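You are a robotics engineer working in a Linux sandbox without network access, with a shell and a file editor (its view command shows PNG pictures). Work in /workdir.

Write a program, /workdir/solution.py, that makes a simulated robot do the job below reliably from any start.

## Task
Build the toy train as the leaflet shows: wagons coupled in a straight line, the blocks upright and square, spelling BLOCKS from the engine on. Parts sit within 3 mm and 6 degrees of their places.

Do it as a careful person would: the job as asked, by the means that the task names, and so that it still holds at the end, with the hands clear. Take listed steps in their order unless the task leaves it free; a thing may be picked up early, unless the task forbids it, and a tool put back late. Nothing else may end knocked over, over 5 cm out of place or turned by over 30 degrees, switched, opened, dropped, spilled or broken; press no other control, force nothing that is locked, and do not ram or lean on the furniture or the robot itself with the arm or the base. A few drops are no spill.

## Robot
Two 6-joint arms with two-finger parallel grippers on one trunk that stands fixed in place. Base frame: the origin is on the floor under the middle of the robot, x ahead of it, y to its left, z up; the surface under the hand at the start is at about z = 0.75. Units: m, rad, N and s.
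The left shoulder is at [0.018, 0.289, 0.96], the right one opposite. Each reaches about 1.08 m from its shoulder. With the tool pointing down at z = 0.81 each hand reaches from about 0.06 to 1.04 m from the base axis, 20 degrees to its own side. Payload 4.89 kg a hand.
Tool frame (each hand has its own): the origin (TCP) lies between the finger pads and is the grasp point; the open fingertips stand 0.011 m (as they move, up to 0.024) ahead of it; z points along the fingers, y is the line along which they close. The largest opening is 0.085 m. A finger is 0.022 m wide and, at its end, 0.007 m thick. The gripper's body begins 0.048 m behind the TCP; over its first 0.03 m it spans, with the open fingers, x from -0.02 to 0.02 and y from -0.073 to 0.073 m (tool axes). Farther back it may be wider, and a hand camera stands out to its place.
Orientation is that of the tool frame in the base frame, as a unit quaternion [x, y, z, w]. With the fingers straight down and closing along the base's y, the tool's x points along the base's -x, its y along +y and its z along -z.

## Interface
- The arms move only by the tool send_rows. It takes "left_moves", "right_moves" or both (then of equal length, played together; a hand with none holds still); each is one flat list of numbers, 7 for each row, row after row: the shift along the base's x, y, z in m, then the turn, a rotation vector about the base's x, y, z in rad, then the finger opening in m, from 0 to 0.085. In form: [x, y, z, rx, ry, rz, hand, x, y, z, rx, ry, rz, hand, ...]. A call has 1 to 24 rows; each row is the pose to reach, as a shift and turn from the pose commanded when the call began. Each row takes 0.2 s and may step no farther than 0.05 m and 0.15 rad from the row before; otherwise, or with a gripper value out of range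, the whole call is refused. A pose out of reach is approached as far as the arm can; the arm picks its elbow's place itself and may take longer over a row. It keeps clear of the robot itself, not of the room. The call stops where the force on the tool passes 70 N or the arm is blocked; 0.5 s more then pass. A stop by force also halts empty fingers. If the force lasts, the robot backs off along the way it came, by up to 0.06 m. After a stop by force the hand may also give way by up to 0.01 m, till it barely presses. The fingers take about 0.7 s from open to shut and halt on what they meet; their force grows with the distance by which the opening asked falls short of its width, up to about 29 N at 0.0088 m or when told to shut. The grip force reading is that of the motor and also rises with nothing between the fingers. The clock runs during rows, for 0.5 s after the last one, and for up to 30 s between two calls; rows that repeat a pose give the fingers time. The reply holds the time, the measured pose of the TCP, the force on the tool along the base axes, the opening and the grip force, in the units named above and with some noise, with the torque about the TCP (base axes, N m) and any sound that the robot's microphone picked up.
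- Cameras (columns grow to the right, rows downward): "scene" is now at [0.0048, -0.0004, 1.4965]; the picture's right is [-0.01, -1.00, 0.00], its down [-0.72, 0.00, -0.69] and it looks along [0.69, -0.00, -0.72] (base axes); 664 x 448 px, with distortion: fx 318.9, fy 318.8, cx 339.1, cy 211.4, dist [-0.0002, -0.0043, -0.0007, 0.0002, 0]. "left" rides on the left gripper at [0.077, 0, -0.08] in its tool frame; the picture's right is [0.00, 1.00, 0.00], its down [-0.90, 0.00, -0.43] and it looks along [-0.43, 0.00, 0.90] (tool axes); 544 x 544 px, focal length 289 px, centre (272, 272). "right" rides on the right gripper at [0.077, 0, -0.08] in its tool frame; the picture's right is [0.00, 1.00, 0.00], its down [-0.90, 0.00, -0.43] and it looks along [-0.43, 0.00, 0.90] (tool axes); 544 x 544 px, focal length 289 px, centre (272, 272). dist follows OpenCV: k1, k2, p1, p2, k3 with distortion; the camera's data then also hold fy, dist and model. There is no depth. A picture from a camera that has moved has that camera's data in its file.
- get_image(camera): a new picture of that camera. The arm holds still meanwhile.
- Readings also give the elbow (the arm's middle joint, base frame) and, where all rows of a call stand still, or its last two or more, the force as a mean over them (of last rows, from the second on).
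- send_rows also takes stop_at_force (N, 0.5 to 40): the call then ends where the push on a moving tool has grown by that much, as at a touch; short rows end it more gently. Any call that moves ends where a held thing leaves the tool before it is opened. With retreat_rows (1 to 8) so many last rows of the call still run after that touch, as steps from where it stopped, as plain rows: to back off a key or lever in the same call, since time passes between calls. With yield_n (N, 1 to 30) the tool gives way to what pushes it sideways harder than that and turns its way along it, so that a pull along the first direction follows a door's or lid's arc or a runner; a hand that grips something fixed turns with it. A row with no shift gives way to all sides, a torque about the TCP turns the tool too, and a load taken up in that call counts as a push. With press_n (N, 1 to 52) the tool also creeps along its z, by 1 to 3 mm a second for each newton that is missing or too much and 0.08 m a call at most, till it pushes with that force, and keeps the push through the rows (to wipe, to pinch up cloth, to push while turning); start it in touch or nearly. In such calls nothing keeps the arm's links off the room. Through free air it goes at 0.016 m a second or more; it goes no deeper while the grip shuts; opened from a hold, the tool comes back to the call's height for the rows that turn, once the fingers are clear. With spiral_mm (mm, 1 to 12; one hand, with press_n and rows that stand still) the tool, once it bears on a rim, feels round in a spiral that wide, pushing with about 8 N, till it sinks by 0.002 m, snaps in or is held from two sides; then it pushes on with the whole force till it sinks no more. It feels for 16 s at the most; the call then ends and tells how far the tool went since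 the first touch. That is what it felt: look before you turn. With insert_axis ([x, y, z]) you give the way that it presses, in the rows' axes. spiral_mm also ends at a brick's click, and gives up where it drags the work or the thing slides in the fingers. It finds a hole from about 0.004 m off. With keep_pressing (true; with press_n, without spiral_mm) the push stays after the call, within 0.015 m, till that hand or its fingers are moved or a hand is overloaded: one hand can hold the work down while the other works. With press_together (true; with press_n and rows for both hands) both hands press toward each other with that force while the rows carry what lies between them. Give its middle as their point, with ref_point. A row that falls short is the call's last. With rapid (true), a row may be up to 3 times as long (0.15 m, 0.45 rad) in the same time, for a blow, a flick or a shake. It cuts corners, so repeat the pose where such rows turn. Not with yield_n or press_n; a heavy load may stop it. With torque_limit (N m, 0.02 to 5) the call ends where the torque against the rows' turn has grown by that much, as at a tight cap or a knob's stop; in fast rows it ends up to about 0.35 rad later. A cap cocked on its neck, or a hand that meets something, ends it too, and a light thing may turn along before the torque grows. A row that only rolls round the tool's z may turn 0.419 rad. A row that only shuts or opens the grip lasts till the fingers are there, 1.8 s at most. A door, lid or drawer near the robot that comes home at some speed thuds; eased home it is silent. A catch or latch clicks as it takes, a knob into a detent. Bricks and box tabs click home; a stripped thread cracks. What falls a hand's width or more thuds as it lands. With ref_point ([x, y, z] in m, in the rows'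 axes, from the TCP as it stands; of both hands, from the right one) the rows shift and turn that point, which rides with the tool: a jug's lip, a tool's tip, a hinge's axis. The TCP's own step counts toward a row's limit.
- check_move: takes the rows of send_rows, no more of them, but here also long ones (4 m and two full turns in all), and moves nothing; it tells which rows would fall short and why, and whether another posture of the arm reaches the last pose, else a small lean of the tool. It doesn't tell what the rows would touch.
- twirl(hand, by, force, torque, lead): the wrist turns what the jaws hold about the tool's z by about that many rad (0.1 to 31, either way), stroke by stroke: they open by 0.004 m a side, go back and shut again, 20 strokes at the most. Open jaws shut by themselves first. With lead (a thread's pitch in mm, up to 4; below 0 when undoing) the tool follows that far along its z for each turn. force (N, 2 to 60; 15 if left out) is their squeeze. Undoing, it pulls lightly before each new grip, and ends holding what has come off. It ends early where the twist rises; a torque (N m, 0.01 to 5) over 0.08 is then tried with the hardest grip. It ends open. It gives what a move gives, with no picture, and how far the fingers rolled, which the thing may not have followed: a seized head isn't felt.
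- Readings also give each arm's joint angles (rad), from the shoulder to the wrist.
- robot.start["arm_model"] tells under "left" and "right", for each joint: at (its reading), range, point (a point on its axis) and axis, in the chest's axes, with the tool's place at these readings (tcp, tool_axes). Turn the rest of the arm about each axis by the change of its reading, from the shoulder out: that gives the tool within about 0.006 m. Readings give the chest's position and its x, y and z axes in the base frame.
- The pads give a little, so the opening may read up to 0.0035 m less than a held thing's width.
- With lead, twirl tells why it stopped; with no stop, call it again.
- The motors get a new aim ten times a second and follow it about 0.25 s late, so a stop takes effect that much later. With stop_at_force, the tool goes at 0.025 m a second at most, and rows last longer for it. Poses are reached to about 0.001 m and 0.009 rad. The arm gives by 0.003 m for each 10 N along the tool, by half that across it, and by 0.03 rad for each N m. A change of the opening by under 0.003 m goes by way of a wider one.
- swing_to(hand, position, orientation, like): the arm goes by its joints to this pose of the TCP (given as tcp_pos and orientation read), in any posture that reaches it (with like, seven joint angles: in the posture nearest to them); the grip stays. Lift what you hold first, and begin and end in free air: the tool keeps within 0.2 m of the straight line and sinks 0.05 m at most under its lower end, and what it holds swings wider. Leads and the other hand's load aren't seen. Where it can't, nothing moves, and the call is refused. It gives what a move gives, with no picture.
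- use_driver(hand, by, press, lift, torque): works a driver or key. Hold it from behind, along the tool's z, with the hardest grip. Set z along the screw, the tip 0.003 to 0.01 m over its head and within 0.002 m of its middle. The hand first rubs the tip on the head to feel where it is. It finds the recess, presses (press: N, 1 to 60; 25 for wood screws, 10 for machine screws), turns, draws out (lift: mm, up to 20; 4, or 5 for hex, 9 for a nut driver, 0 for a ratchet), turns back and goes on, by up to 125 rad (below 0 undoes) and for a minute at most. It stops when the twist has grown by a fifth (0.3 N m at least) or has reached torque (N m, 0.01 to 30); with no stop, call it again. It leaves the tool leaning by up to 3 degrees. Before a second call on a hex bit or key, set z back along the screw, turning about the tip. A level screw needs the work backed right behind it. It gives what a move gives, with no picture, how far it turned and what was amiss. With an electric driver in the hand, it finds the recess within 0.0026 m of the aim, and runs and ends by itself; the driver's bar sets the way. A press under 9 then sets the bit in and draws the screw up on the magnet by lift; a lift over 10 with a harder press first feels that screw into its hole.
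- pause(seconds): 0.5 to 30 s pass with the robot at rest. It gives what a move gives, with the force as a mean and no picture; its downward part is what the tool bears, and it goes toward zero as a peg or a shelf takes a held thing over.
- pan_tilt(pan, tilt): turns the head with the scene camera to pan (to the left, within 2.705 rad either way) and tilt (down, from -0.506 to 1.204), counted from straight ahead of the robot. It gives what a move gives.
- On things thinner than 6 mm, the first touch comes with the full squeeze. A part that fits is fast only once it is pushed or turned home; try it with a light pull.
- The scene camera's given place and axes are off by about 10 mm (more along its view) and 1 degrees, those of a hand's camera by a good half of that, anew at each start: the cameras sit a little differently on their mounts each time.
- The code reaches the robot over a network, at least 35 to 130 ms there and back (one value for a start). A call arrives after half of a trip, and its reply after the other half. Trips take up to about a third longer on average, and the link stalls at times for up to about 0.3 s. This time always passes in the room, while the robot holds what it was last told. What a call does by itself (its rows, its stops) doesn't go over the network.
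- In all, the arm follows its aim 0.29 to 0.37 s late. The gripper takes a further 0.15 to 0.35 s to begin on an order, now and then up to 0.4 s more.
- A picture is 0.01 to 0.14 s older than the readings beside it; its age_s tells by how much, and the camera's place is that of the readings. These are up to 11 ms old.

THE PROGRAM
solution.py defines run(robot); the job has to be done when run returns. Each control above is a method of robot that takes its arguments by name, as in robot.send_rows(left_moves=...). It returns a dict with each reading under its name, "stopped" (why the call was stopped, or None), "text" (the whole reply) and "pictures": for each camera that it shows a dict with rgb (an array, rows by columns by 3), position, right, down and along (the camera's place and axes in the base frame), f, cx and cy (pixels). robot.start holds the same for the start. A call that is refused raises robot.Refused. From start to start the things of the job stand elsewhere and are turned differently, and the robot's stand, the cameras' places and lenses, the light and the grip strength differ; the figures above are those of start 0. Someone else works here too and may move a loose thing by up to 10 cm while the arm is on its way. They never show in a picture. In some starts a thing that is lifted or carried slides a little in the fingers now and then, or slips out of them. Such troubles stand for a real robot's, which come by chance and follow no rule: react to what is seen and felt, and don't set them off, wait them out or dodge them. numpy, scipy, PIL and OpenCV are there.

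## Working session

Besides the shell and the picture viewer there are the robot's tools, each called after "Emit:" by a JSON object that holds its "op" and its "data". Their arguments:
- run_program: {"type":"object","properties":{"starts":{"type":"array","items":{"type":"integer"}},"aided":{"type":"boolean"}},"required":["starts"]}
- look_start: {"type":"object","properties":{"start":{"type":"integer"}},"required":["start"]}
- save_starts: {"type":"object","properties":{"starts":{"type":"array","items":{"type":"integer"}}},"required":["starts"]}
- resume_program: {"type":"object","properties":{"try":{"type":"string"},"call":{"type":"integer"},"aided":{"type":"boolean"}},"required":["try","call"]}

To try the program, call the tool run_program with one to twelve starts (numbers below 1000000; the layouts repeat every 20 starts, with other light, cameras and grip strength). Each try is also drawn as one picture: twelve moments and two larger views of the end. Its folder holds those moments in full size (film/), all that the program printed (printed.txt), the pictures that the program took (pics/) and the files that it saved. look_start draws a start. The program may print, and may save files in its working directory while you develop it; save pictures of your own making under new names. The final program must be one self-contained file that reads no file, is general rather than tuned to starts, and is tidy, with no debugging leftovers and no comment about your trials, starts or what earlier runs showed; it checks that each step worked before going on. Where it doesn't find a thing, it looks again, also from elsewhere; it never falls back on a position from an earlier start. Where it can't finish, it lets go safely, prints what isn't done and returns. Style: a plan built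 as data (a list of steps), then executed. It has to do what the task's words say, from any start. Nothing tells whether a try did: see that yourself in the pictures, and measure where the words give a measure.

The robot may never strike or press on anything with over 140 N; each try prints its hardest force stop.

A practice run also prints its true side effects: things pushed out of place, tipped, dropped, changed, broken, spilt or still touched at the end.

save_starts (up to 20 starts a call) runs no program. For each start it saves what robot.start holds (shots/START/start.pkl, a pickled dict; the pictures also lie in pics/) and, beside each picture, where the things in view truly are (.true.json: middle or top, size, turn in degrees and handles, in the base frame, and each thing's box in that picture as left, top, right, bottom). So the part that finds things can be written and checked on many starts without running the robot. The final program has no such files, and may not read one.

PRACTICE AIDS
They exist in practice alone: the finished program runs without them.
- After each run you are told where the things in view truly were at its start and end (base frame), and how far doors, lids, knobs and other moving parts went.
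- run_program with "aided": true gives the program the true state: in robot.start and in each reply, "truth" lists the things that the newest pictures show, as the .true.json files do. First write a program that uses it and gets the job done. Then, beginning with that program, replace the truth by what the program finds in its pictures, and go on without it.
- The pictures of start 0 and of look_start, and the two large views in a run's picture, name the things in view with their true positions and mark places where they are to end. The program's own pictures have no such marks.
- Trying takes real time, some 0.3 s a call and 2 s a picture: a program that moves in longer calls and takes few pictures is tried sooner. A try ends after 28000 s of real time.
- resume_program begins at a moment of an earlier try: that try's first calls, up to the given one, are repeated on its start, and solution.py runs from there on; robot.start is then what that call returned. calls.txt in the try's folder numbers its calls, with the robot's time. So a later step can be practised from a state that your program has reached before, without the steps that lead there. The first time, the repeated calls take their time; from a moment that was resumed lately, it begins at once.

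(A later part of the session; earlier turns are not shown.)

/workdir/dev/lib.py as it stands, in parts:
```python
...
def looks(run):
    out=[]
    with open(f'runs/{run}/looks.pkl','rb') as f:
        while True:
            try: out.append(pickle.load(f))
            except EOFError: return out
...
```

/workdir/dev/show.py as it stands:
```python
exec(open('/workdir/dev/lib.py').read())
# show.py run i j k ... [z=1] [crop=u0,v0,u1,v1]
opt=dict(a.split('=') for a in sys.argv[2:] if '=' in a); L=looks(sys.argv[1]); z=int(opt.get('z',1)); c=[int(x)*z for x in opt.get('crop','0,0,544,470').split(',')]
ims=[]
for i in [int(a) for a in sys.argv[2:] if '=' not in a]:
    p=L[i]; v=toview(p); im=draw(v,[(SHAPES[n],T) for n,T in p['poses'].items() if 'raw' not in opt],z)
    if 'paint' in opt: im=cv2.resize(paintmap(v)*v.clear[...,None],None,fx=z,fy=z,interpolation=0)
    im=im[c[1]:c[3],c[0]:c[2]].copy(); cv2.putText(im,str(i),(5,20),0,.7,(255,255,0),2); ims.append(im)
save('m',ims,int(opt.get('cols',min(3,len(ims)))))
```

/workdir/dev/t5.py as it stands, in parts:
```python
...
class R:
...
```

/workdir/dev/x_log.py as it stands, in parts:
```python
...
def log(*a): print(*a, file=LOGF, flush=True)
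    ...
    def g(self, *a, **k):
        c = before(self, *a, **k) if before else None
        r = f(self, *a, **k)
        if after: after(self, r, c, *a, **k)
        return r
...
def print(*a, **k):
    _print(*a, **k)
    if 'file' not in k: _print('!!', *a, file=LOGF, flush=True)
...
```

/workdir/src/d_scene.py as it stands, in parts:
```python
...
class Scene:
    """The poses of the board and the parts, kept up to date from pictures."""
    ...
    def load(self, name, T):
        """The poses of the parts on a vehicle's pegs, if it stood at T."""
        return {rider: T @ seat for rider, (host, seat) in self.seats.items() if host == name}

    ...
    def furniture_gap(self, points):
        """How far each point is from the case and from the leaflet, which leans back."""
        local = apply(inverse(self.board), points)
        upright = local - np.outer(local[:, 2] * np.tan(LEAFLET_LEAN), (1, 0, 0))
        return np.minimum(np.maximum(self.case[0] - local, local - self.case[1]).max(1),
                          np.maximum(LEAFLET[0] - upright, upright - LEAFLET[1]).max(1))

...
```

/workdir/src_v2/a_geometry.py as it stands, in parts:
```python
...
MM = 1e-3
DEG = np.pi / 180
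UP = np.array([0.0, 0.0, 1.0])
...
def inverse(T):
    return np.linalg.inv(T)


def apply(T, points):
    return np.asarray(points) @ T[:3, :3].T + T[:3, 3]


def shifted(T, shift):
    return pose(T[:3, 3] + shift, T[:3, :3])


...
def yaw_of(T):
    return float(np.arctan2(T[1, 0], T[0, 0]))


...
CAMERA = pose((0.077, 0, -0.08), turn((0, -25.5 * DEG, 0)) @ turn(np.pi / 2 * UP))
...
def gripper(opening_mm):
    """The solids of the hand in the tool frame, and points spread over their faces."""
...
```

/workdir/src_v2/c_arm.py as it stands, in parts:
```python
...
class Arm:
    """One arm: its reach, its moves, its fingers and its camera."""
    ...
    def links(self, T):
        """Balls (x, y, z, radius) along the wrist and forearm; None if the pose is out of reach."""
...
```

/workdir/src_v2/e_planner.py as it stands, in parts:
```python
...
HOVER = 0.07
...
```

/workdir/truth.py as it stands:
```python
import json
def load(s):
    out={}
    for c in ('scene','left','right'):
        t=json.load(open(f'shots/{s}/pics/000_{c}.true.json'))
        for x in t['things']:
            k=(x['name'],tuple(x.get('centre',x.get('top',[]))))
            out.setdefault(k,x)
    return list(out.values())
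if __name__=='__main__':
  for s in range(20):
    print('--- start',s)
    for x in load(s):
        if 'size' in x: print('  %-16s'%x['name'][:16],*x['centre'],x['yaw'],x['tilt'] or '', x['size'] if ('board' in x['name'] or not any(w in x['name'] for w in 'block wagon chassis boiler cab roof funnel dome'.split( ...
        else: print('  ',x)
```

```bash
cd /workdir && for s in 106 113 111; do echo "=== $s"; grep -B9 -A1 "^!! .*:" runs/011_start$s/log.txt | cut -c1-170; done
```

```text
=== 106
   approach err [-0.3  0.5  0.3] [-0.   0.  -0.2]
   fingers 0.0220 -> 0.0359 [-0.5, 0.1, -0.3]
   grasped off [-0.5 -0.   0.4 -0.   0.  -0.2]
   grip block C [0.97] [-0.3 -0.1  0.6  0.2  0.2 -0.4] w 0.0359
  look 51 left t=285 aim-tool [-0.2 -0.  -0.2] bias [ 0.3 -0.3 -0.6]
 PUT
   grip block C [0.03, 0.03, 0.41] [11.1 -0.6 28.4 -0.6  1.4 -0.5] w 0.0219
  look 52 left t=287 aim-tool [-0.   0.5  0.2] bias [-0.1 -0.7 -0.5]
   send left t=289 z 0.8534 F [-0.7  1.2  0.3] w 0.0219 stopped in row 1 (left hand): the held thing left the tool; the commanded p
!! couple wagon 1: the block C slipped out of the fingers
RECOVER {'thoroughly': False}
--
   track block B True [0.94] [ 0.2 -0.3  0.   0.   0.  -0.2] 1
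   approach err [-0.2 -0.1  0.3] [-0.1  0.3  0.2]
   approach err [ 0.5  0.1 -0.7] [-0.1 -0.2 -0.4]
   fingers 0.0220 -> 0.0360 [0.6, 0.3, -0.3]
   grasped off [ 0.4 -0.2  0.3 -0.1  0.2 -0.4]
   grip block B [0.95] [ 0.  -0.   0.2 -0.1  1.  -0.1] w 0.036
  look 71 right t=387 aim-tool [-0.3  0.2 -0.1] bias [-0.2  0.4  0.6]
 PUT
   send right t=390 z 0.8811 F [ 0.4 -1.7 -0.8] w 0.0226 stopped in row 13 (right hand): the held thing left the tool; the commanded
!! mount block B: the right arm stopped in row 13 (right hand): the held thing left the tool; the commanded pose is now the measured one
RECOVER {'thoroughly': False}
--
   send right t=422 z 0.8211 F [0.1 0.3 0.2] w 0.0361 stopped in row 10 (right hand): the force on the tool changed by as much as
   release; off [-0.3  0.4  0.4 -0.1  0.  -0.1]
   fingers 0.0540 -> 0.0546 [0.0, 0.5, 0.6]
  look 79 right t=425 aim-tool [-0.7  0.1  0.9] bias [-0.1 -0.1  0.6]
   track wagon 1 True [0.84] [-0.4 -0.2  0.  -0.  -0.  -0. ] 1
   track block B True [0.83] [ 0.   1.   0.  -0.   0.  -0.1] 1
PICK block L right cost 2.0 arrives tilts 15 7 at [ 0.6219 -0.4889  0.7759]
  look 80 right t=430 aim-tool [-1.6 -0.9  0.3] bias [ 0.1 -0.2  0.7]
   track block L True [0.57, 0.24, 0.58] [ 0.9  1.4 -0.2  0.2 -0.5  7.8] 1
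!! mount block L: the block L has moved
RECOVER {'thoroughly': False}
=== 113
   fingers 0.0680 -> 0.0681 [0.1, -0.4, 0.8]
  look 15 left t=114 aim-tool [ 0.8 -1.   1.1] bias [-0.5 -0.5 -0.8]
   track chassis True [0.93] [-0.6 -0.   0.   0.  -0.   0.2] 1
PICK boiler left cost 21.0 arrives tilts 30 30 at [0.7446 0.5243 0.7758]
  look 16 left t=120 aim-tool [-0.1 -0.4 -0.3] bias [-1.  -0.7 -0.5]
   track boiler True [0.67, 0.68, 0.76] [-0.1  0.4 -0.  -0.  -0.  -0.1] 1
   approach err [ 0.6 -0.   1. ] [ 0.1 -0.   0.5]
   approach err [-0.7 -0.2 -0.3] [ 0.2  0.  -0. ]
   fingers 0.0556 -> 0.0555 [0.6, -0.2, -0.1]
!! mount boiler: the fingers did not close on the boiler
RECOVER {'thoroughly': False}
=== 111
  look 65 right t=373 aim-tool [-0.  -0.5 -0.4] bias [0.1 0.2 0.5]
   track wagon 1 True [0.85] [-0.  -0.  -0.  -0.  -0.  -0.1] 1
   track block L True [0.91] [ 0.7  0.3  0.   0.   0.  -0.1] 1
PICK block O right cost 0.2 arrives tilts 0 0 at [ 0.8111 -0.0971  0.7777]
  look 66 right t=375 aim-tool [ 0.  -0.3  0. ] bias [ 0.1 -0.   0.6]
   track block O True [0.92] [-0.3  0.1  0.   0.  -0.  -0. ] 1
   approach err [ 0.1  0.4 -0.1] [ 0.2 -0.  -0.2]
   approach err [ 0.2 -0.8 -0.3] [ 0.2 -0.   0.3]
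   fingers 0.0220 -> 0.0225 [0.5, -0.2, 0.1]
!! mount block O: the fingers did not close on the block O
RECOVER {'thoroughly': False}
```

```bash
cd /workdir && grep -v "track\|approach\|find\|grip" runs/011_start116/log.txt | sed -n 12,70p | cut -c1-150; for s in 106 110 113 116 108 111; do grep "out of line\|cpu" runs/011_start$s/log.txt | tr '\n' ' '; echo; done
```

```text
  look 11 right t=58 aim-tool [ 0.2 -0.1  1.3] bias [0.3 0.3 0.5]
PICK dome left cost 2.2 STAGE [0.641 0.136 0.759] tilts 0 0 at [0.5195 0.1663 0.7703]
  look 12 left t=96 aim-tool [-0.2 -1.8 -0.5] bias [ 0.1 -0.6 -0.5]
   fingers 0.0100 -> 0.0235 [-1.2, 0.4, 0.3]
   grasped off [ 1.  -1.2 -0.3 -0.1 -0.1 -0. ]
  look 13 left t=105 aim-tool [ 1.1 -1.5  0.4] bias [-0.1 -0.5 -0.2]
 PUT
  look 14 left t=108 aim-tool [-0.  -1.7 -1.1] bias [ 0.2 -0.5 -0.5]
   release; off [-1.1 -0.7 -3.6  0.  -0.1 -0.1]
   fingers 0.0420 -> 0.0423 [-0.6, -0.5, -0.3]
  look 15 left t=115 aim-tool [ 3.2 -0.9  0.9] bias [ 0.4 -0.6 -0.4]
PICK chassis right cost 2.6 arrives tilts 0 0 at [ 0.8056 -0.0874  0.7792]
  look 16 right t=127 aim-tool [0.7 2.4 1.4] bias [-0.1  0.1  0.7]
   fingers 0.0360 -> 0.0499 [-1.6, 0.7, 1.5]
   grasped off [-0.1  0.3 -0.7  0.3 -0.  -0.1]
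  look 17 right t=136 aim-tool [ 0.5  1.2 -0.1] bias [-0.4  0.3  0.7]
 PUT
  look 18 right t=140 aim-tool [-2.2  0.1  1.9] bias [-0.5  0.   0.8]
   release; off [-2.2  1.4 -0.2  0.1  0.2 -0.1]
   fingers 0.0680 -> 0.0685 [-0.5, 0.7, 1.0]
  look 19 right t=147 aim-tool [-1.4 -1.1 -0.8] bias [-0.6  0.2  0.6]
PICK boiler left cost 1.1 arrives tilts 0 0 at [0.7514 0.1287 0.7763]
  look 20 left t=162 aim-tool [-0.6 -0.2  0.5] bias [ 0.4 -0.4 -0.5]
   fingers 0.0240 -> 0.0379 [0.0, -0.3, 1.3]
   grasped off [-0.6 -0.3  2.5  0.1 -0.3  0.1]
  look 21 left t=170 aim-tool [ 3.4 -2.1  0.5] bias [ 0.1 -0.6 -0.6]
 PUT
  look 22 left t=174 aim-tool [-0.2  1.1 -3. ] bias [ 0.1 -0.4 -0.5]
  look 23 left t=177 aim-tool [ 0.2  0.4 -1.9] bias [ 0.1 -0.8 -0.3]
   send left t=181 z 0.8227 F [-0.7 -0.6  0.6] w 0.0379 stopped in row 15 (left hand): the force on the tool changed by as much as 
   release; off [-0.2  0.8 -0.   0.1 -0.1 -0. ]
   fingers 0.0560 -> 0.0559 [-0.1, 0.1, -0.3]
  look 24 left t=184 aim-tool [1.6 0.1 0.3] bias [ 0.  -0.7 -1.1]
PICK cab left cost 0.1 arrives tilts 0 0 at [0.6724 0.2254 0.7823]
  look 25 left t=187 aim-tool [ 1.  -1.5 -0. ] bias [ 0.1 -0.7 -0.3]
   fingers 0.0280 -> 0.0423 [0.5, -0.5, 1.2]
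   grasped off [-0.3  0.6 -1.1  0.1 -0.1 -0.1]
  look 26 left t=196 aim-tool [-0.1 -0.3 -1.3] bias [ 0.5 -0.8 -0.6]
 PUT
  look 27 left t=198 aim-tool [-0.3 -0.6 -0.4] bias [ 0.2 -0.7 -0.5]
  look 28 left t=201 aim-tool [-0.1 -0.  -0.9] bias [ 0.2 -0.4 -0.6]
   send left t=206 z 0.8234 F [ 0.6 -0.4 -0.1] w 0.0423 stopped in row 16 (left hand): the force on the tool changed by as much as 
   release; off [-0.  -0.5  0.2  0.3  0.2  0.1]
   fingers 0.0600 -> 0.0598 [-0.2, -0.1, 0.5]
  look 29 left t=209 aim-tool [ 0.1 -0.1 -1.1] bias [ 0.2 -0.6 -0.6]
PICK funnel left cost 15.9 arrives tilts 15 15 at [0.7063 0.4399 0.7753]
  look 30 left t=220 aim-tool [ 1.5 -1.6  0.5] bias [-0.5  0.5 -0.6]
   fingers 0.0139 -> 0.0267 [0.2, -0.5, 0.0]
   grasped off [ 2.4  2.7  3.9 -0.3  0.1  0.1]
  look 31 left t=229 aim-tool [-0.5 -0.6 -1.2] bias [-0.4  0.4 -0.5]
 PUT
  look 32 left t=233 aim-tool [-1.7 -1.6  2.2] bias [-0.8  1.  -0.7]
  look 33 left t=236 aim-tool [ 0.  -0.1  0.6] bias [-0.6  0.7 -0.5]
  look 34 left t=239 aim-tool [ 0.2 -0.9  0.1] bias [-0.5  0.5 -0.4]
   send left t=242 z 0.8571 F [0.5 1.1 1.1] w 0.0267 stopped in row 8 (left hand): the force on the tool changed by as much as w
   release; off [-0.5 -0.6 -0.  -0.  -0.1 -0.3]
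   fingers 0.0459 -> 0.0458 [0.7, 0.4, -0.6]
  look 35 left t=245 aim-tool [0.3 0.7 1. ] bias [-0.8  0.2 -0.2]
PICK dome left cost 0.9 arrives tilts 10 8 at [0.6334 0.1228 0.7728]
   out of line [('wagon 1', np.float64(0.7)), ('wagon 2', np.float64(1.6))] cpu 101.445940006 
   out of line [('wagon 1', np.float64(1.4)), ('wagon 2', np.float64(2.5))]    out of line [('wagon 1', np.float64(1.3)), ('wagon 2', np.float64(0.8))] cpu 117.948393035 
   out of line [('wagon 1', np.float64(1.6)), ('wagon 2', np.float64(0.7))] cpu 94.30664922199999 
   out of line [('wagon 1', np.float64(2.2)), ('wagon 2', np.float64(1.5))]    out of line [('wagon 1', np.float64(0.7)), ('wagon 2', np.float64(2.1))]    out of line [('wagon 1', np.float64(0.8)), ('wagon 2', np.float64(0.5))] cpu 122.458385586 
   out of line [('wagon 1', np.float64(0.8)), ('wagon 2', np.float64(1.3))] cpu 90.36581288000001 
   out of line [('wagon 1', np.float64(0.6)), ('wagon 2', np.float64(0.7))] cpu 86.446454388 
```

```bash
cd /workdir && grep -A14 "PICK dome left cost 2.2" runs/011_start116/log.txt | cut -c1-170; grep -A9 "PICK funnel" runs/011_start116/log.txt | cut -c1-170; grep -A42 "PICK dome left cost 0.9" runs/011_start116/log.txt | cut -c1-170 | grep -v "track \(block\|wagon\|ch\|cab\|boi\|fun\|roo\)"; for s in 113 111; do grep -A20 "^!! .*:" runs/011_start$s/log.txt | grep find; done; python3 dev/show.py 011_start116 13 14 15 30 31 36
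```

```text
PICK dome left cost 2.2 STAGE [0.641 0.136 0.759] tilts 0 0 at [0.5195 0.1663 0.7703]
  look 12 left t=96 aim-tool [-0.2 -1.8 -0.5] bias [ 0.1 -0.6 -0.5]
   track dome True [0.93] [-0.   0.1 -0.  -0.  -0.  -0. ] 1
   approach err [-1.3 -0.2  0.2] [-0.4  0.2  0.2]
   approach err [ 1.  -1.2 -0.3] [0.1 0.1 0.2]
   fingers 0.0100 -> 0.0235 [-1.2, 0.4, 0.3]
   grasped off [ 1.  -1.2 -0.3 -0.1 -0.1 -0. ]
   grip dome [0.98] [-0.1  0.1 -0.5 -0.  -0.   0. ] w 0.0235
  look 13 left t=105 aim-tool [ 1.1 -1.5  0.4] bias [-0.1 -0.5 -0.2]
 PUT
   grip dome [0.97] [ 0.2 -0.  -0.4  0.   0.   0. ] w 0.0235
  look 14 left t=108 aim-tool [-0.  -1.7 -1.1] bias [ 0.2 -0.5 -0.5]
   release; off [-1.1 -0.7 -3.6  0.  -0.1 -0.1]
   fingers 0.0420 -> 0.0423 [-0.6, -0.5, -0.3]
  look 15 left t=115 aim-tool [ 3.2 -0.9  0.9] bias [ 0.4 -0.6 -0.4]
PICK funnel left cost 15.9 arrives tilts 15 15 at [0.7063 0.4399 0.7753]
  look 30 left t=220 aim-tool [ 1.5 -1.6  0.5] bias [-0.5  0.5 -0.6]
   track funnel True [0.69, 0.41, 0.7] [ 0.  -0.6 -0.   0.  -0.   0. ] 1
   approach err [ 0.1 -1.7  0.8] [-0.  -0.2 -0.1]
   approach err [3.2 1.3 4.5] [ 0.1 -0.6 -0.1]
   fingers 0.0139 -> 0.0267 [0.2, -0.5, 0.0]
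   grasped off [ 2.4  2.7  3.9 -0.3  0.1  0.1]
   grip funnel [0.72, 0.75, 0.38] [-1.1  0.1 -0.3  0.   2.6 -0. ] w 0.0267
  look 31 left t=229 aim-tool [-0.5 -0.6 -1.2] bias [-0.4  0.4 -0.5]
 PUT
PICK dome left cost 0.9 arrives tilts 10 8 at [0.6334 0.1228 0.7728]
  look 36 left t=248 aim-tool [ 0.9  1.2 -0.4] bias [-0.3  0.5 -0.7]
   track dome True [0.43, 0.63, 0.79] [ -0.5  -1.5  -0.8  21.9   9.4 -11.1] 1
!! mount dome: the dome has moved
RECOVER {'thoroughly': False}
  look 37 left t=254 aim-tool [ 1.2 -0.3  0.4] bias [ 0.7  0.4 -0.6]
  look 38 left t=257 aim-tool [ 0.1 -0.6 -0.1] bias [-0.3  0.6 -0.9]
  look 39 left t=261 aim-tool [-0.2 -0.9  0.7] bias [ 0.4 -0.5 -0.3]
   track dome True [0.6, 0.63, 0.64] [ 2.5  0.6  0.5 -0.2 -0.1  0.8] 3
PICK dome left cost 0.6 arrives tilts 10 0 at [0.6354 0.1219 0.7725]
  look 40 left t=266 aim-tool [0.  0.3 0.1] bias [ 0.3 -0.6 -0.2]
   track dome False [0.44, 0.26, 0.42] [0. 0. 0. 0. 0. 0.] 1
!! mount dome: the dome is not where it was
RECOVER {'thoroughly': False}
  look 41 left t=272 aim-tool [-0.3  0.6 -0.7] bias [ 0.5  0.3 -0.7]
  look 42 left t=275 aim-tool [ 0.  -0.1  0.1] bias [-0.4  0.3 -0.6]
  look 43 left t=280 aim-tool [ 1.2  1.2 -1.3] bias [ 0.3 -0.4 -0.6]
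   find dome True 1s 6 0.93 ([0.6328, 0.1222, 0.7712], -5.6, [1.0, -0.0, 0.0])
PICK dome left cost 32.2 STAGE [0.655 0.11  0.771] tilts 0 0 at [0.6328 0.1222 0.7712]
  look 44 left t=289 aim-tool [-0.6 -0.8  0.3] bias [ 0.5  0.1 -0.4]
   track dome True [0.94] [-0.2 -0.3 -0.  -0.   0.  -0.1] 1
   find boiler True 0s 2 0.76 ([0.7554, 0.4696, 0.7759], 8.4, [-0.0, 0.0, 1.0])
   find block O True 1s 4 0.91 ([0.8261, -0.1648, 0.7778], 17.0, [0.0, 0.0, 1.0])
```

View /workdir/pics/m.png

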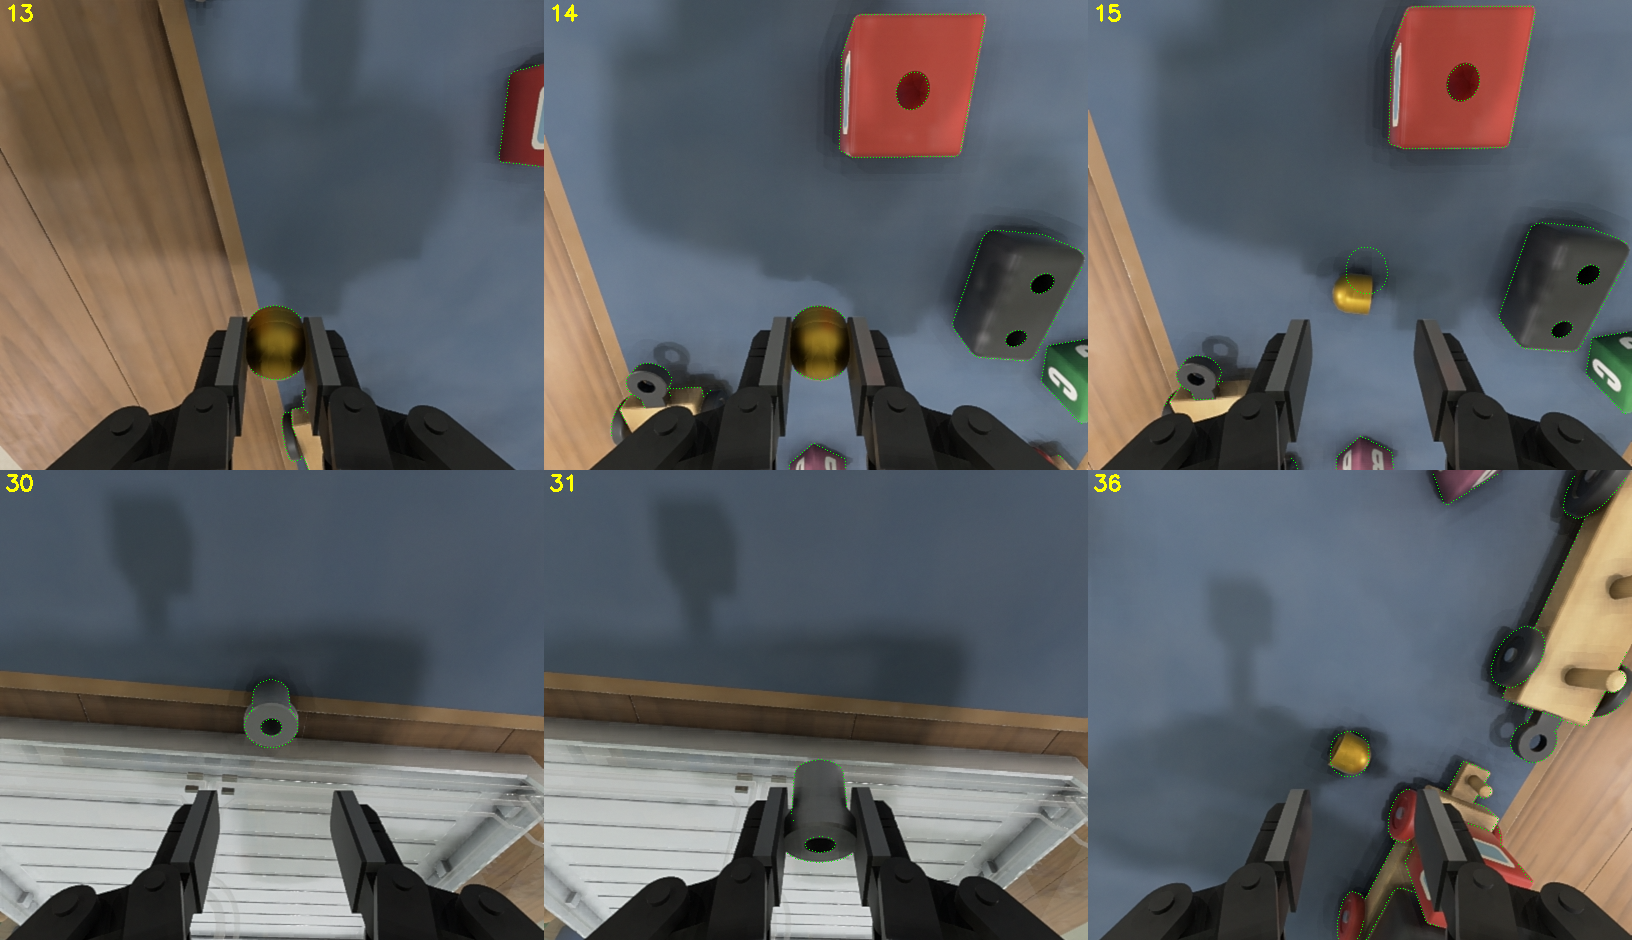

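```bash
cd /workdir && cat > dev/stat.py <<'E'
import re,glob,sys,collections
import numpy as np
D=collections.defaultdict(list); A=[]
for f in sorted(glob.glob('runs/0*/log.txt')):
    if f[5:8]<sys.argv[1]: continue
    L=open(f).read().split('\n'); name=None
    for i,l in enumerate(L):
        m=re.match(r'PICK (.*?) (left|right) cost \S+ (\w+)',l)
        if m: name=(m[1].split()[0],m[3]); head=l
        m=re.match(r'\s+release; off \[(.*?)\]',l)
        if m: D[name].append('%.1f%s'%(float(m[1].split()[2]),'s' if 'stopped' in L[i-1] else ''))
        m=re.match(r'\s+grasped off \[(.*?)\]',l)
        if m:
            t=np.array(m[1].split(),float)
            if np.linalg.norm(t[:3])>2.3: print(f[5:18],i,head[:70],t[:3])
for k,v in D.items(): print(k,' '.join(v[-26:]))
E
python3 dev/stat.py 010
```

```text
010_start27/l 502 PICK block O right cost 0.4 arrives tilts 0 0 at [ 0.6387 -0.5365  0.7 [-0.8 -2.4  0.9]
011_start110/ 172 PICK roof left cost 0.1 arrives tilts 0 0 at [0.6523 0.0437 0.767 ] [ 1.6 -1.4  1.2]
011_start111/ 88 PICK cab left cost 12.4 arrives tilts 15 15 at [0.7067 0.4367 0.7827] [0.4 1.3 2.2]
011_start116/ 64 PICK boiler left cost 1.1 arrives tilts 0 0 at [0.7514 0.1287 0.7763] [-0.6 -0.3  2.5]
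011_start116/ 108 PICK funnel left cost 15.9 arrives tilts 15 15 at [0.7063 0.4399 0.775 [2.4 2.7 3.9]
011_start116/ 261 PICK wagon 1 right cost 1.3 arrives tilts 0 0 at [ 0.7996 -0.3381  0.7 [ 2.3 -0.5  0.6]
011_start116/ 308 PICK wagon 2 left cost 1.3 arrives tilts 0 0 at [0.6809 0.1174 0.7792] [2.3 0.8 1.1]
('dome', 'STAGE') 0.0s -3.6 0.5s
('chassis', 'arrives') 0.3s 0.3s -0.2s 0.3s -0.4s 0.3s -0.1s -0.0s -0.1s -0.2
('boiler', 'arrives') 1.4s 0.5s -0.2s -0.4s -0.3s 0.5s -1.0s 0.3s 0.2s -0.0s
('cab', 'arrives') 1.9s -0.1s -0.5s -0.3s 0.2s 0.3s -0.3s 0.4s -0.0s 0.2s
('funnel', 'STAGE') -0.1s 0.6s 2.0s -0.8
('funnel', 'arrives') 0.8s 1.0s 1.1s -1.1s -0.5s -0.9s -0.6s -0.6s -0.0s
('dome', 'arrives') -0.4s -0.6s -0.3s -0.7s -1.1s 0.6s -1.2s 0.0s -0.6s 1.8s
('roof', 'arrives') 0.6s 0.2s 0.6s 0.1s 0.2s 0.2s -0.2s 0.9s 0.9s 0.7s
('wagon', 'arrives') 0.3s 0.1s -0.1s 0.1s 0.3s 0.2s 0.4s -0.2s 0.2s -0.1s -0.0s 0.4s -0.2 -0.6s -0.4s 0.3s 0.2s 0.0s 0.4s
('block', 'STAGE') -0.2 -0.3 -0.4 -0.6s -0.9s -0.6s -0.2s 0.1s -0.1s -0.5 -0.2 -0.6s
('block', 'arrives') 0.2s -0.2s 0.5s 0.1s 0.4s -1.2s -0.5s 0.1s -0.2s 0.0s -0.4s -0.2s -0.4s -0.4s 0.2s -0.3s 0.1s -0.1s -0.5s 0.1s 0.3s -0.2s -0.2s -0.6s -0.5 -0.4s
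('roof', 'STAGE') -0.5s
('cab', 'STAGE') 0.1s
('wagon', 'STAGE') -0.0s -0.4s 0.7s 0.2s
```

```bash
cd /workdir && cat > dev/t11.py <<'E'
exec(open('/workdir/dev/t5.py').read().split("if __name__")[0])
L=looks(sys.argv[1]); p=L[int(sys.argv[2])]; st=pickle.load(open('shots/16/start.pkl','rb'))
a=Arm(R(st),p['hand']); sc=Scene(p['board']); sc.case=p['case']
T=shifted(p['given']@inverse(CAMERA),-HOVER*UP); print(T.round(3),p['board'][:3,3],yaw_of(p['board'])/DEG,p['case'],p['width'])
b=a.links(T); g=sc.furniture_gap(b[:,:3])-b[:,3]
print(np.c_[b,g].round(3))
pts=apply(T,gripper(round(p['width']/MM))[1]); g=sc.furniture_gap(pts); i=np.argmin(g); print(pts[i],g[i],gripper(round(p['width']/MM))[1][i])
for x in truth.load(16):
    if 'tier' in x['name']: print({k:v for k,v in x.items() if k!='box'})
E
python3 dev/t11.py 011_start116 30; grep -n " 22[0-9]\.[0-9] s" runs/011_start116/calls.txt
```

```text
[[ 0.089 -0.996 -0.027  0.705]
 [-0.96  -0.092  0.263  0.437]
 [-0.264  0.002 -0.965  0.792]
 [ 0.     0.     0.     1.   ]] [0.69153433 0.01071906 0.75921633] 0.045941105404431304 [[-0.28    0.4675 -0.1   ]
 [ 0.45    1.      0.209 ]] 0.046
[[0.71  0.395 0.946 0.04  0.043]
 [0.71  0.391 0.959 0.04  0.046]
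 [0.71  0.388 0.972 0.041 0.05 ]
 [0.711 0.384 0.985 0.041 0.053]
 [0.711 0.381 0.999 0.041 0.056]
 [0.711 0.377 1.012 0.042 0.059]
 [0.712 0.374 1.025 0.042 0.063]
 [0.712 0.374 1.025 0.042 0.063]
 [0.695 0.371 1.025 0.043 0.064]
 [0.679 0.369 1.025 0.044 0.065]
 [0.662 0.367 1.025 0.044 0.067]
 [0.646 0.365 1.024 0.045 0.068]
 [0.629 0.362 1.024 0.046 0.07 ]
 [0.613 0.36  1.024 0.047 0.071]
 [0.613 0.36  1.024 0.047 0.071]
 [0.61  0.381 1.024 0.047 0.05 ]
 [0.607 0.402 1.024 0.047 0.029]
 [0.604 0.423 1.024 0.047 0.009]
 [0.601 0.444 1.024 0.047 0.009]
 [0.598 0.465 1.024 0.047 0.009]
 [0.596 0.486 1.024 0.047 0.009]
 [0.596 0.486 1.024 0.047 0.009]
 [0.549 0.481 1.07  0.049 0.053]
 [0.502 0.476 1.115 0.051 0.096]
 [0.456 0.47  1.161 0.053 0.14 ]
 [0.409 0.465 1.206 0.054 0.184]
 [0.363 0.46  1.252 0.056 0.227]
 [0.316 0.454 1.297 0.058 0.271]]
[0.72039526 0.47097914 0.88539709] 0.007263206455348392 [-0.056 -0.018 -0.082]
{'name': 'base tier front snap bead', 'centre': [0.74, 0.489, 0.967], 'moves': 'slides', 'axis': [0.0, 0.0, -1.0], 'now': 0.0, 'shut_open': [0.0, 0.004]}
{'name': 'base tier left door', 'centre': [0.631, 0.487, 0.871], 'handles': [[0.724, 0.485, 0.871]], 'moves': 'turns', 'axis': [0.0, 0.0, -1.0], 'pivot': [0.527, 0.487, 0.79], 'now': 0.0, 'shut_open': [0.0, 150.0]}
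94:94 220.2 s send_rows
95:95 220.3 s get_image
96:96 223.2 s send_rows
97:97 225.7 s send_rows
98:98 227.5 s send_rows
99:99 229.1 s send_rows
100:100 229.2 s get_image
```

```bash
cd /workdir && cp solution.py /tmp/solution_keep.py && cat > solution.py <<'E'
import numpy as np, cv2
def run(robot):
    r=robot.start; p0=np.array(r['left_tcp_pos']); print(p0, r['left_joint angles'])
    robot.pan_tilt(pan=0.6,tilt=0.65)
    for k in range(1,8):
        r=robot.send_rows(left_moves=[0,0,-0.01,0,0,0,0.046]*3)
        print(k,((np.array(r['left_tcp_pos'])-p0+[0,0,.01*k])*1000).round(1),r['left_contact_force'],r['left_moment'],r['stopped'])
    print(r['left_joint angles'],r['left_tcp_pos'])
    im=robot.get_image(camera='scene')['pictures']['scene']['rgb']
    cv2.imwrite('scene.png',cv2.resize(im[...,::-1],None,fx=2,fy=2,interpolation=cv2.INTER_CUBIC))
E
```

```text
(no output)
```

Emit:
{"op": "resume_program", "data": {"try": "011_start116", "call": 95}}

```text
start 116: the program ran to its end; ended at 231 s after 9 calls; force stops 0; side effects: base front is still touched; base bead front is still touched; picture: runs/012_start116/film.png
truly, at the start (base frame, m): red-wheeled engine chassis middle [0.797, -0.097, 0.801], turned -136.0 degrees; train wagon middle [0.543, -0.016, 0.787], turned -85.0 degrees; train wagon middle [0.803, -0.338, 0.787], turned -165.0 degrees; black boiler middle [0.752, 0.128, 0.776], turned -95.0 degrees; red cab middle [0.673, 0.225, 0.782], turned 1.0 degrees; white roof middle [0.506, 0.332, 0.767], turned -33.0 degrees; grey funnel middle [0.707, 0.439, 0.775], turned -51.0 degrees; gold dome middle [0.52, 0.166, 0.77], turned 48.0 degrees; pink peg block middle [0.643, -0.05, 0.777], turned 143.0 degrees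; orange peg block middle [0.543, -0.453, 0.768], turned -10.0 degrees; yellow peg block middle [0.494, -0.304, 0.777], turned -171.0 degrees; green peg block middle [0.824, 0.066, 0.777], turned 103.0 degrees; blue peg block middle [0.704, -0.212, 0.777], turned -180.0 degrees; purple peg block middle [0.651, -0.129, 0.777], turned -117.0 degrees; base tier left door middle [0.631, 0.487, 0.871], turned to 0.0 degrees (shut 0.0, open 150.0); base tier door frame middle [0.74, 0.487, 0.846], turned to 90.0 degrees (shut 0.0, open 90.0)
truly, at the end (base frame, m): red-wheeled engine chassis middle [0.554, 0.179, 0.801], turned -90.0 degrees; train wagon middle [0.543, -0.016, 0.787], turned -85.0 degrees; train wagon middle [0.803, -0.338, 0.787], turned -165.0 degrees; black boiler middle [0.554, 0.223, 0.804], turned -90.0 degrees; red cab middle [0.553, 0.151, 0.81], turned 0.0 degrees; white roof middle [0.506, 0.332, 0.767], turned -33.0 degrees; grey funnel middle [0.707, 0.439, 0.775], turned -51.0 degrees; gold dome middle [0.645, 0.132, 0.77], turned 62.0 degrees; pink peg block middle [0.643, -0.05, 0.777], turned 143.0 degrees; orange peg block middle [0.543, -0.453, 0.768], turned -10.0 degrees; yellow peg block middle [0.494, -0.304, 0.777], turned -171.0 degrees; green peg block middle [0.824, 0.066, 0.777], turned 103.0 degrees; blue peg block middle [0.704, -0.212, 0.777], turned -180.0 degrees; purple peg block middle [0.651, -0.129, 0.777], turned -117.0 degrees; base tier door frame middle [0.74, 0.487, 0.846], turned to 90.0 degrees (shut 0.0, open 90.0); base tier left door middle [0.631, 0.487, 0.871], turned to 0.0 degrees (shut 0.0, open 150.0)
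truly, parts that move: base tier left door turns from 0 (shut) to 150 (open) degrees: 0 at the start, 0 to 0 on the way, 0 at the end; base tier door frame turns from 0 (shut) to 90 (open) degrees: 90 at the start, 90 to 90 on the way, 90 at the end; base tier left side panel turns from 0 (shut) to 90 (open) degrees: 90 at the start, 90 to 90 on the way, 90 at the end
[0.7051 0.437  0.8607] [-0.134, 0.548, 0.0, 1.646, 2.203, 1.84, 1.522]
1 [-0.8 -0.6 -0.2] [0.3, 0.0, 0.5] [0.01, 0.01, -0.03] None
2 [ 0.8 -0.6  0.5] [-0.6, 0.2, 0.8] [-0.02, 0.0, -0.01] None
3 [ 1.8 -2.   0.6] [-0.1, 0.1, -0.4] [0.0, -0.02, 0.04] None
4 [ 2.8 -1.5  0.4] [0.3, 0.2, -0.5] [0.04, 0.0, -0.03] None
5 [ 1.8 -1.2  0.8] [0.2, -0.5, 0.0] [0.04, 0.0, 0.02] None
6 [ 1.1 -1.8  0.9] [0.1, 0.6, -0.8] [-0.01, -0.01, -0.03] None
7 [ 3.2 -1.4  4.6] [0.2, 0.0, 0.5] [0.01, 0.01, 0.0] None
[-0.133, 0.653, 0.0, 1.681, 2.347, 1.84, 1.524] [0.7083, 0.4356, 0.7953]
```

```bash
cd /workdir && cp /tmp/solution_keep.py solution.py; ls runs/012_start116 runs/012_start116/film; python3 - <<'E'
import pickle,numpy as np
st=pickle.load(open('shots/16/start.pkl','rb'))
m=st['arm_model']['left']
for k,v in m.items(): print(k,np.round(v,3).tolist())
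E
```

```text
runs/012_start116:
calls.txt
film
film.png
pics
printed.txt
scene.png
solution.py

runs/012_start116/film:
00_0s.png
01_12s.png
02_35s.png
03_47s.png
04_91s.png
05_112s.png
06_129s.png
07_155s.png
08_173s.png
09_193s.png
10_228s.png
11_231s.png
at [0.058, 0.17, 0.0, 1.442, 1.613, 1.57, 0.058]
range [[-2.967, 2.967], [-1.658, 1.955], [0.0, 0.0], [0.035, 2.862], [-1.152, 4.765], [-2.967, 2.967], [-3.054, 3.054]]
point [[0.06, 0.42, 0.0], [0.052, 0.282, 0.0], [0.052, 0.282, 0.0], [0.131, 0.409, 0.419], [0.522, 0.386, 0.403], [0.515, 0.26, 0.403], [0.615, 0.254, 0.303]]
axis [[0.0, 0.0, -1.0], [0.058, 0.998, 0.0], [0.0, 0.0, 0.0], [0.058, 0.998, 0.0], [-0.058, -0.998, 0.0], [0.998, -0.058, 0.0], [-0.0, 0.0, 1.0]]Traceback (most recent call last):
  File "<stdin>", line 4, in <module>
    return _wrapfunc(a, 'round', decimals=decimals, out=out)
    return _wrapit(obj, method, *args, **kwds)
    result = getattr(arr, method)(*args, **kwds)
numpy._core._exceptions._UFuncOutputCastingError: Cannot cast ufunc 'multiply' output from dtype('float64') to dtype('bool') with casting rule 'same_kind'
```

View /workdir/runs/012_start116/scene.png

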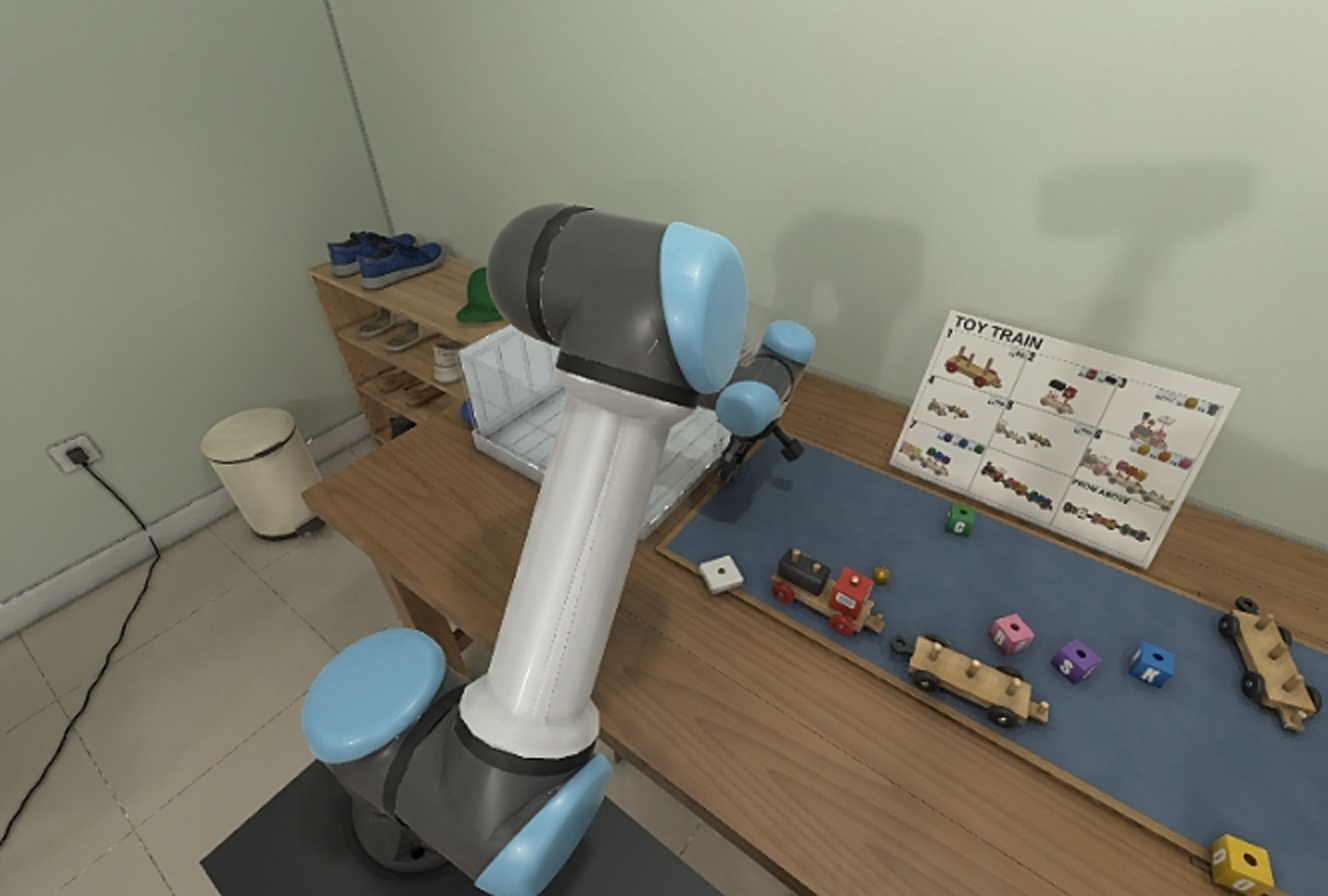

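View /workdir/runs/012_start116/film/11_231s.png

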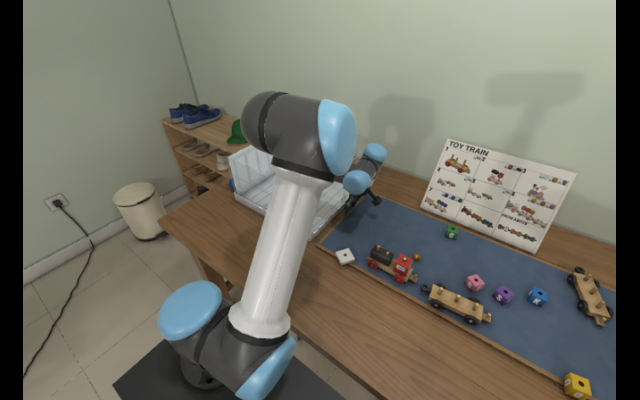

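```bash
cd /workdir && python3 - <<'E'
import pickle,numpy as np,cv2
st=pickle.load(open('shots/16/start.pkl','rb'))
m=st['arm_model']['left']; print(m.keys())
q=np.array([-0.133, 0.653, 0.0, 1.681, 2.347, 1.84, 1.524]); d=q-np.array(m['at'])
P=[np.array(p,float) for p in m['point']]+[np.array(m['tcp'])]; A=[np.array(a,float) for a in m['axis']]
for i in range(7):
    R=cv2.Rodrigues(A[i]*d[i])[0]
    for j in range(i+1,8): P[j]=P[i]+R@(P[j]-P[i])
    for j in range(i+1,7): A[j]=R@A[j]
for p in P: print((p+st['chest position']).round(4))
import truth
for s in (16,6,10,13,4):
  for x in truth.load(s):
    if 'tier' in x['name'] or 'base' in x['name']: print(s,{k:v for k,v in x.items() if k not in('box','shut_open','now')})
E
```

```text
dict_keys(['at', 'range', 'point', 'axis', 'slides', 'tcp', 'tool_axes'])
[0.0599 0.42   0.9599]
[0.0782 0.2832 0.9599]
[0.0782 0.2832 0.9599]
[0.3168 0.4474 1.2975]
[0.5975 0.4849 1.0264]
[0.6144 0.359  1.0264]
[0.7111 0.3988 0.9313]
[0.7079 0.4366 0.7945]
16 {'name': 'base tier front snap bead', 'centre': [0.74, 0.489, 0.967], 'moves': 'slides', 'axis': [0.0, 0.0, -1.0]}
16 {'name': 'base tier left door', 'centre': [0.631, 0.487, 0.871], 'handles': [[0.724, 0.485, 0.871]], 'moves': 'turns', 'axis': [0.0, 0.0, -1.0], 'pivot': [0.527, 0.487, 0.79]}
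6 {'name': 'base tier left door', 'centre': [0.581, 0.437, 0.871], 'handles': [[0.674, 0.435, 0.871]], 'moves': 'turns', 'axis': [0.0, 0.0, -1.0], 'pivot': [0.477, 0.437, 0.79]}
6 {'name': 'base tier door frame', 'centre': [0.69, 0.437, 0.846], 'handles': [[0.69, 0.437, 0.963]], 'moves': 'turns', 'axis': [1.0, 0.0, 0.0], 'pivot': [0.69, 0.437, 0.768]}
10 {'name': 'base tier left door', 'centre': [0.631, 0.437, 0.871], 'handles': [[0.724, 0.435, 0.871]], 'moves': 'turns', 'axis': [0.0, 0.0, -1.0], 'pivot': [0.527, 0.437, 0.79]}
10 {'name': 'base tier door frame', 'centre': [0.74, 0.437, 0.846], 'handles': [[0.74, 0.437, 0.963]], 'moves': 'turns', 'axis': [1.0, 0.0, 0.0], 'pivot': [0.74, 0.437, 0.768]}
13 {'name': 'base tier left door', 'centre': [0.639, 0.582, 0.871], 'handles': [[0.732, 0.579, 0.871]], 'moves': 'turns', 'axis': [0.0, 0.0, -1.0], 'pivot': [0.535, 0.583, 0.79]}
13 {'name': 'base tier door frame', 'centre': [0.748, 0.581, 0.846], 'handles': [[0.748, 0.581, 0.963]], 'moves': 'turns', 'axis': [1.0, -0.01, 0.0], 'pivot': [0.748, 0.581, 0.768]}
4 {'name': 'base tier left door', 'centre': [0.557, 0.482, 0.871], 'handles': [[0.65, 0.48, 0.871]], 'moves': 'turns', 'axis': [0.0, 0.0, -1.0], 'pivot': [0.453, 0.482, 0.79]}
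4 {'name': 'base tier door frame', 'centre': [0.666, 0.482, 0.846], 'handles': [[0.666, 0.482, 0.963]], 'moves': 'turns', 'axis': [1.0, 0.0, 0.0], 'pivot': [0.666, 0.482, 0.768]}
```

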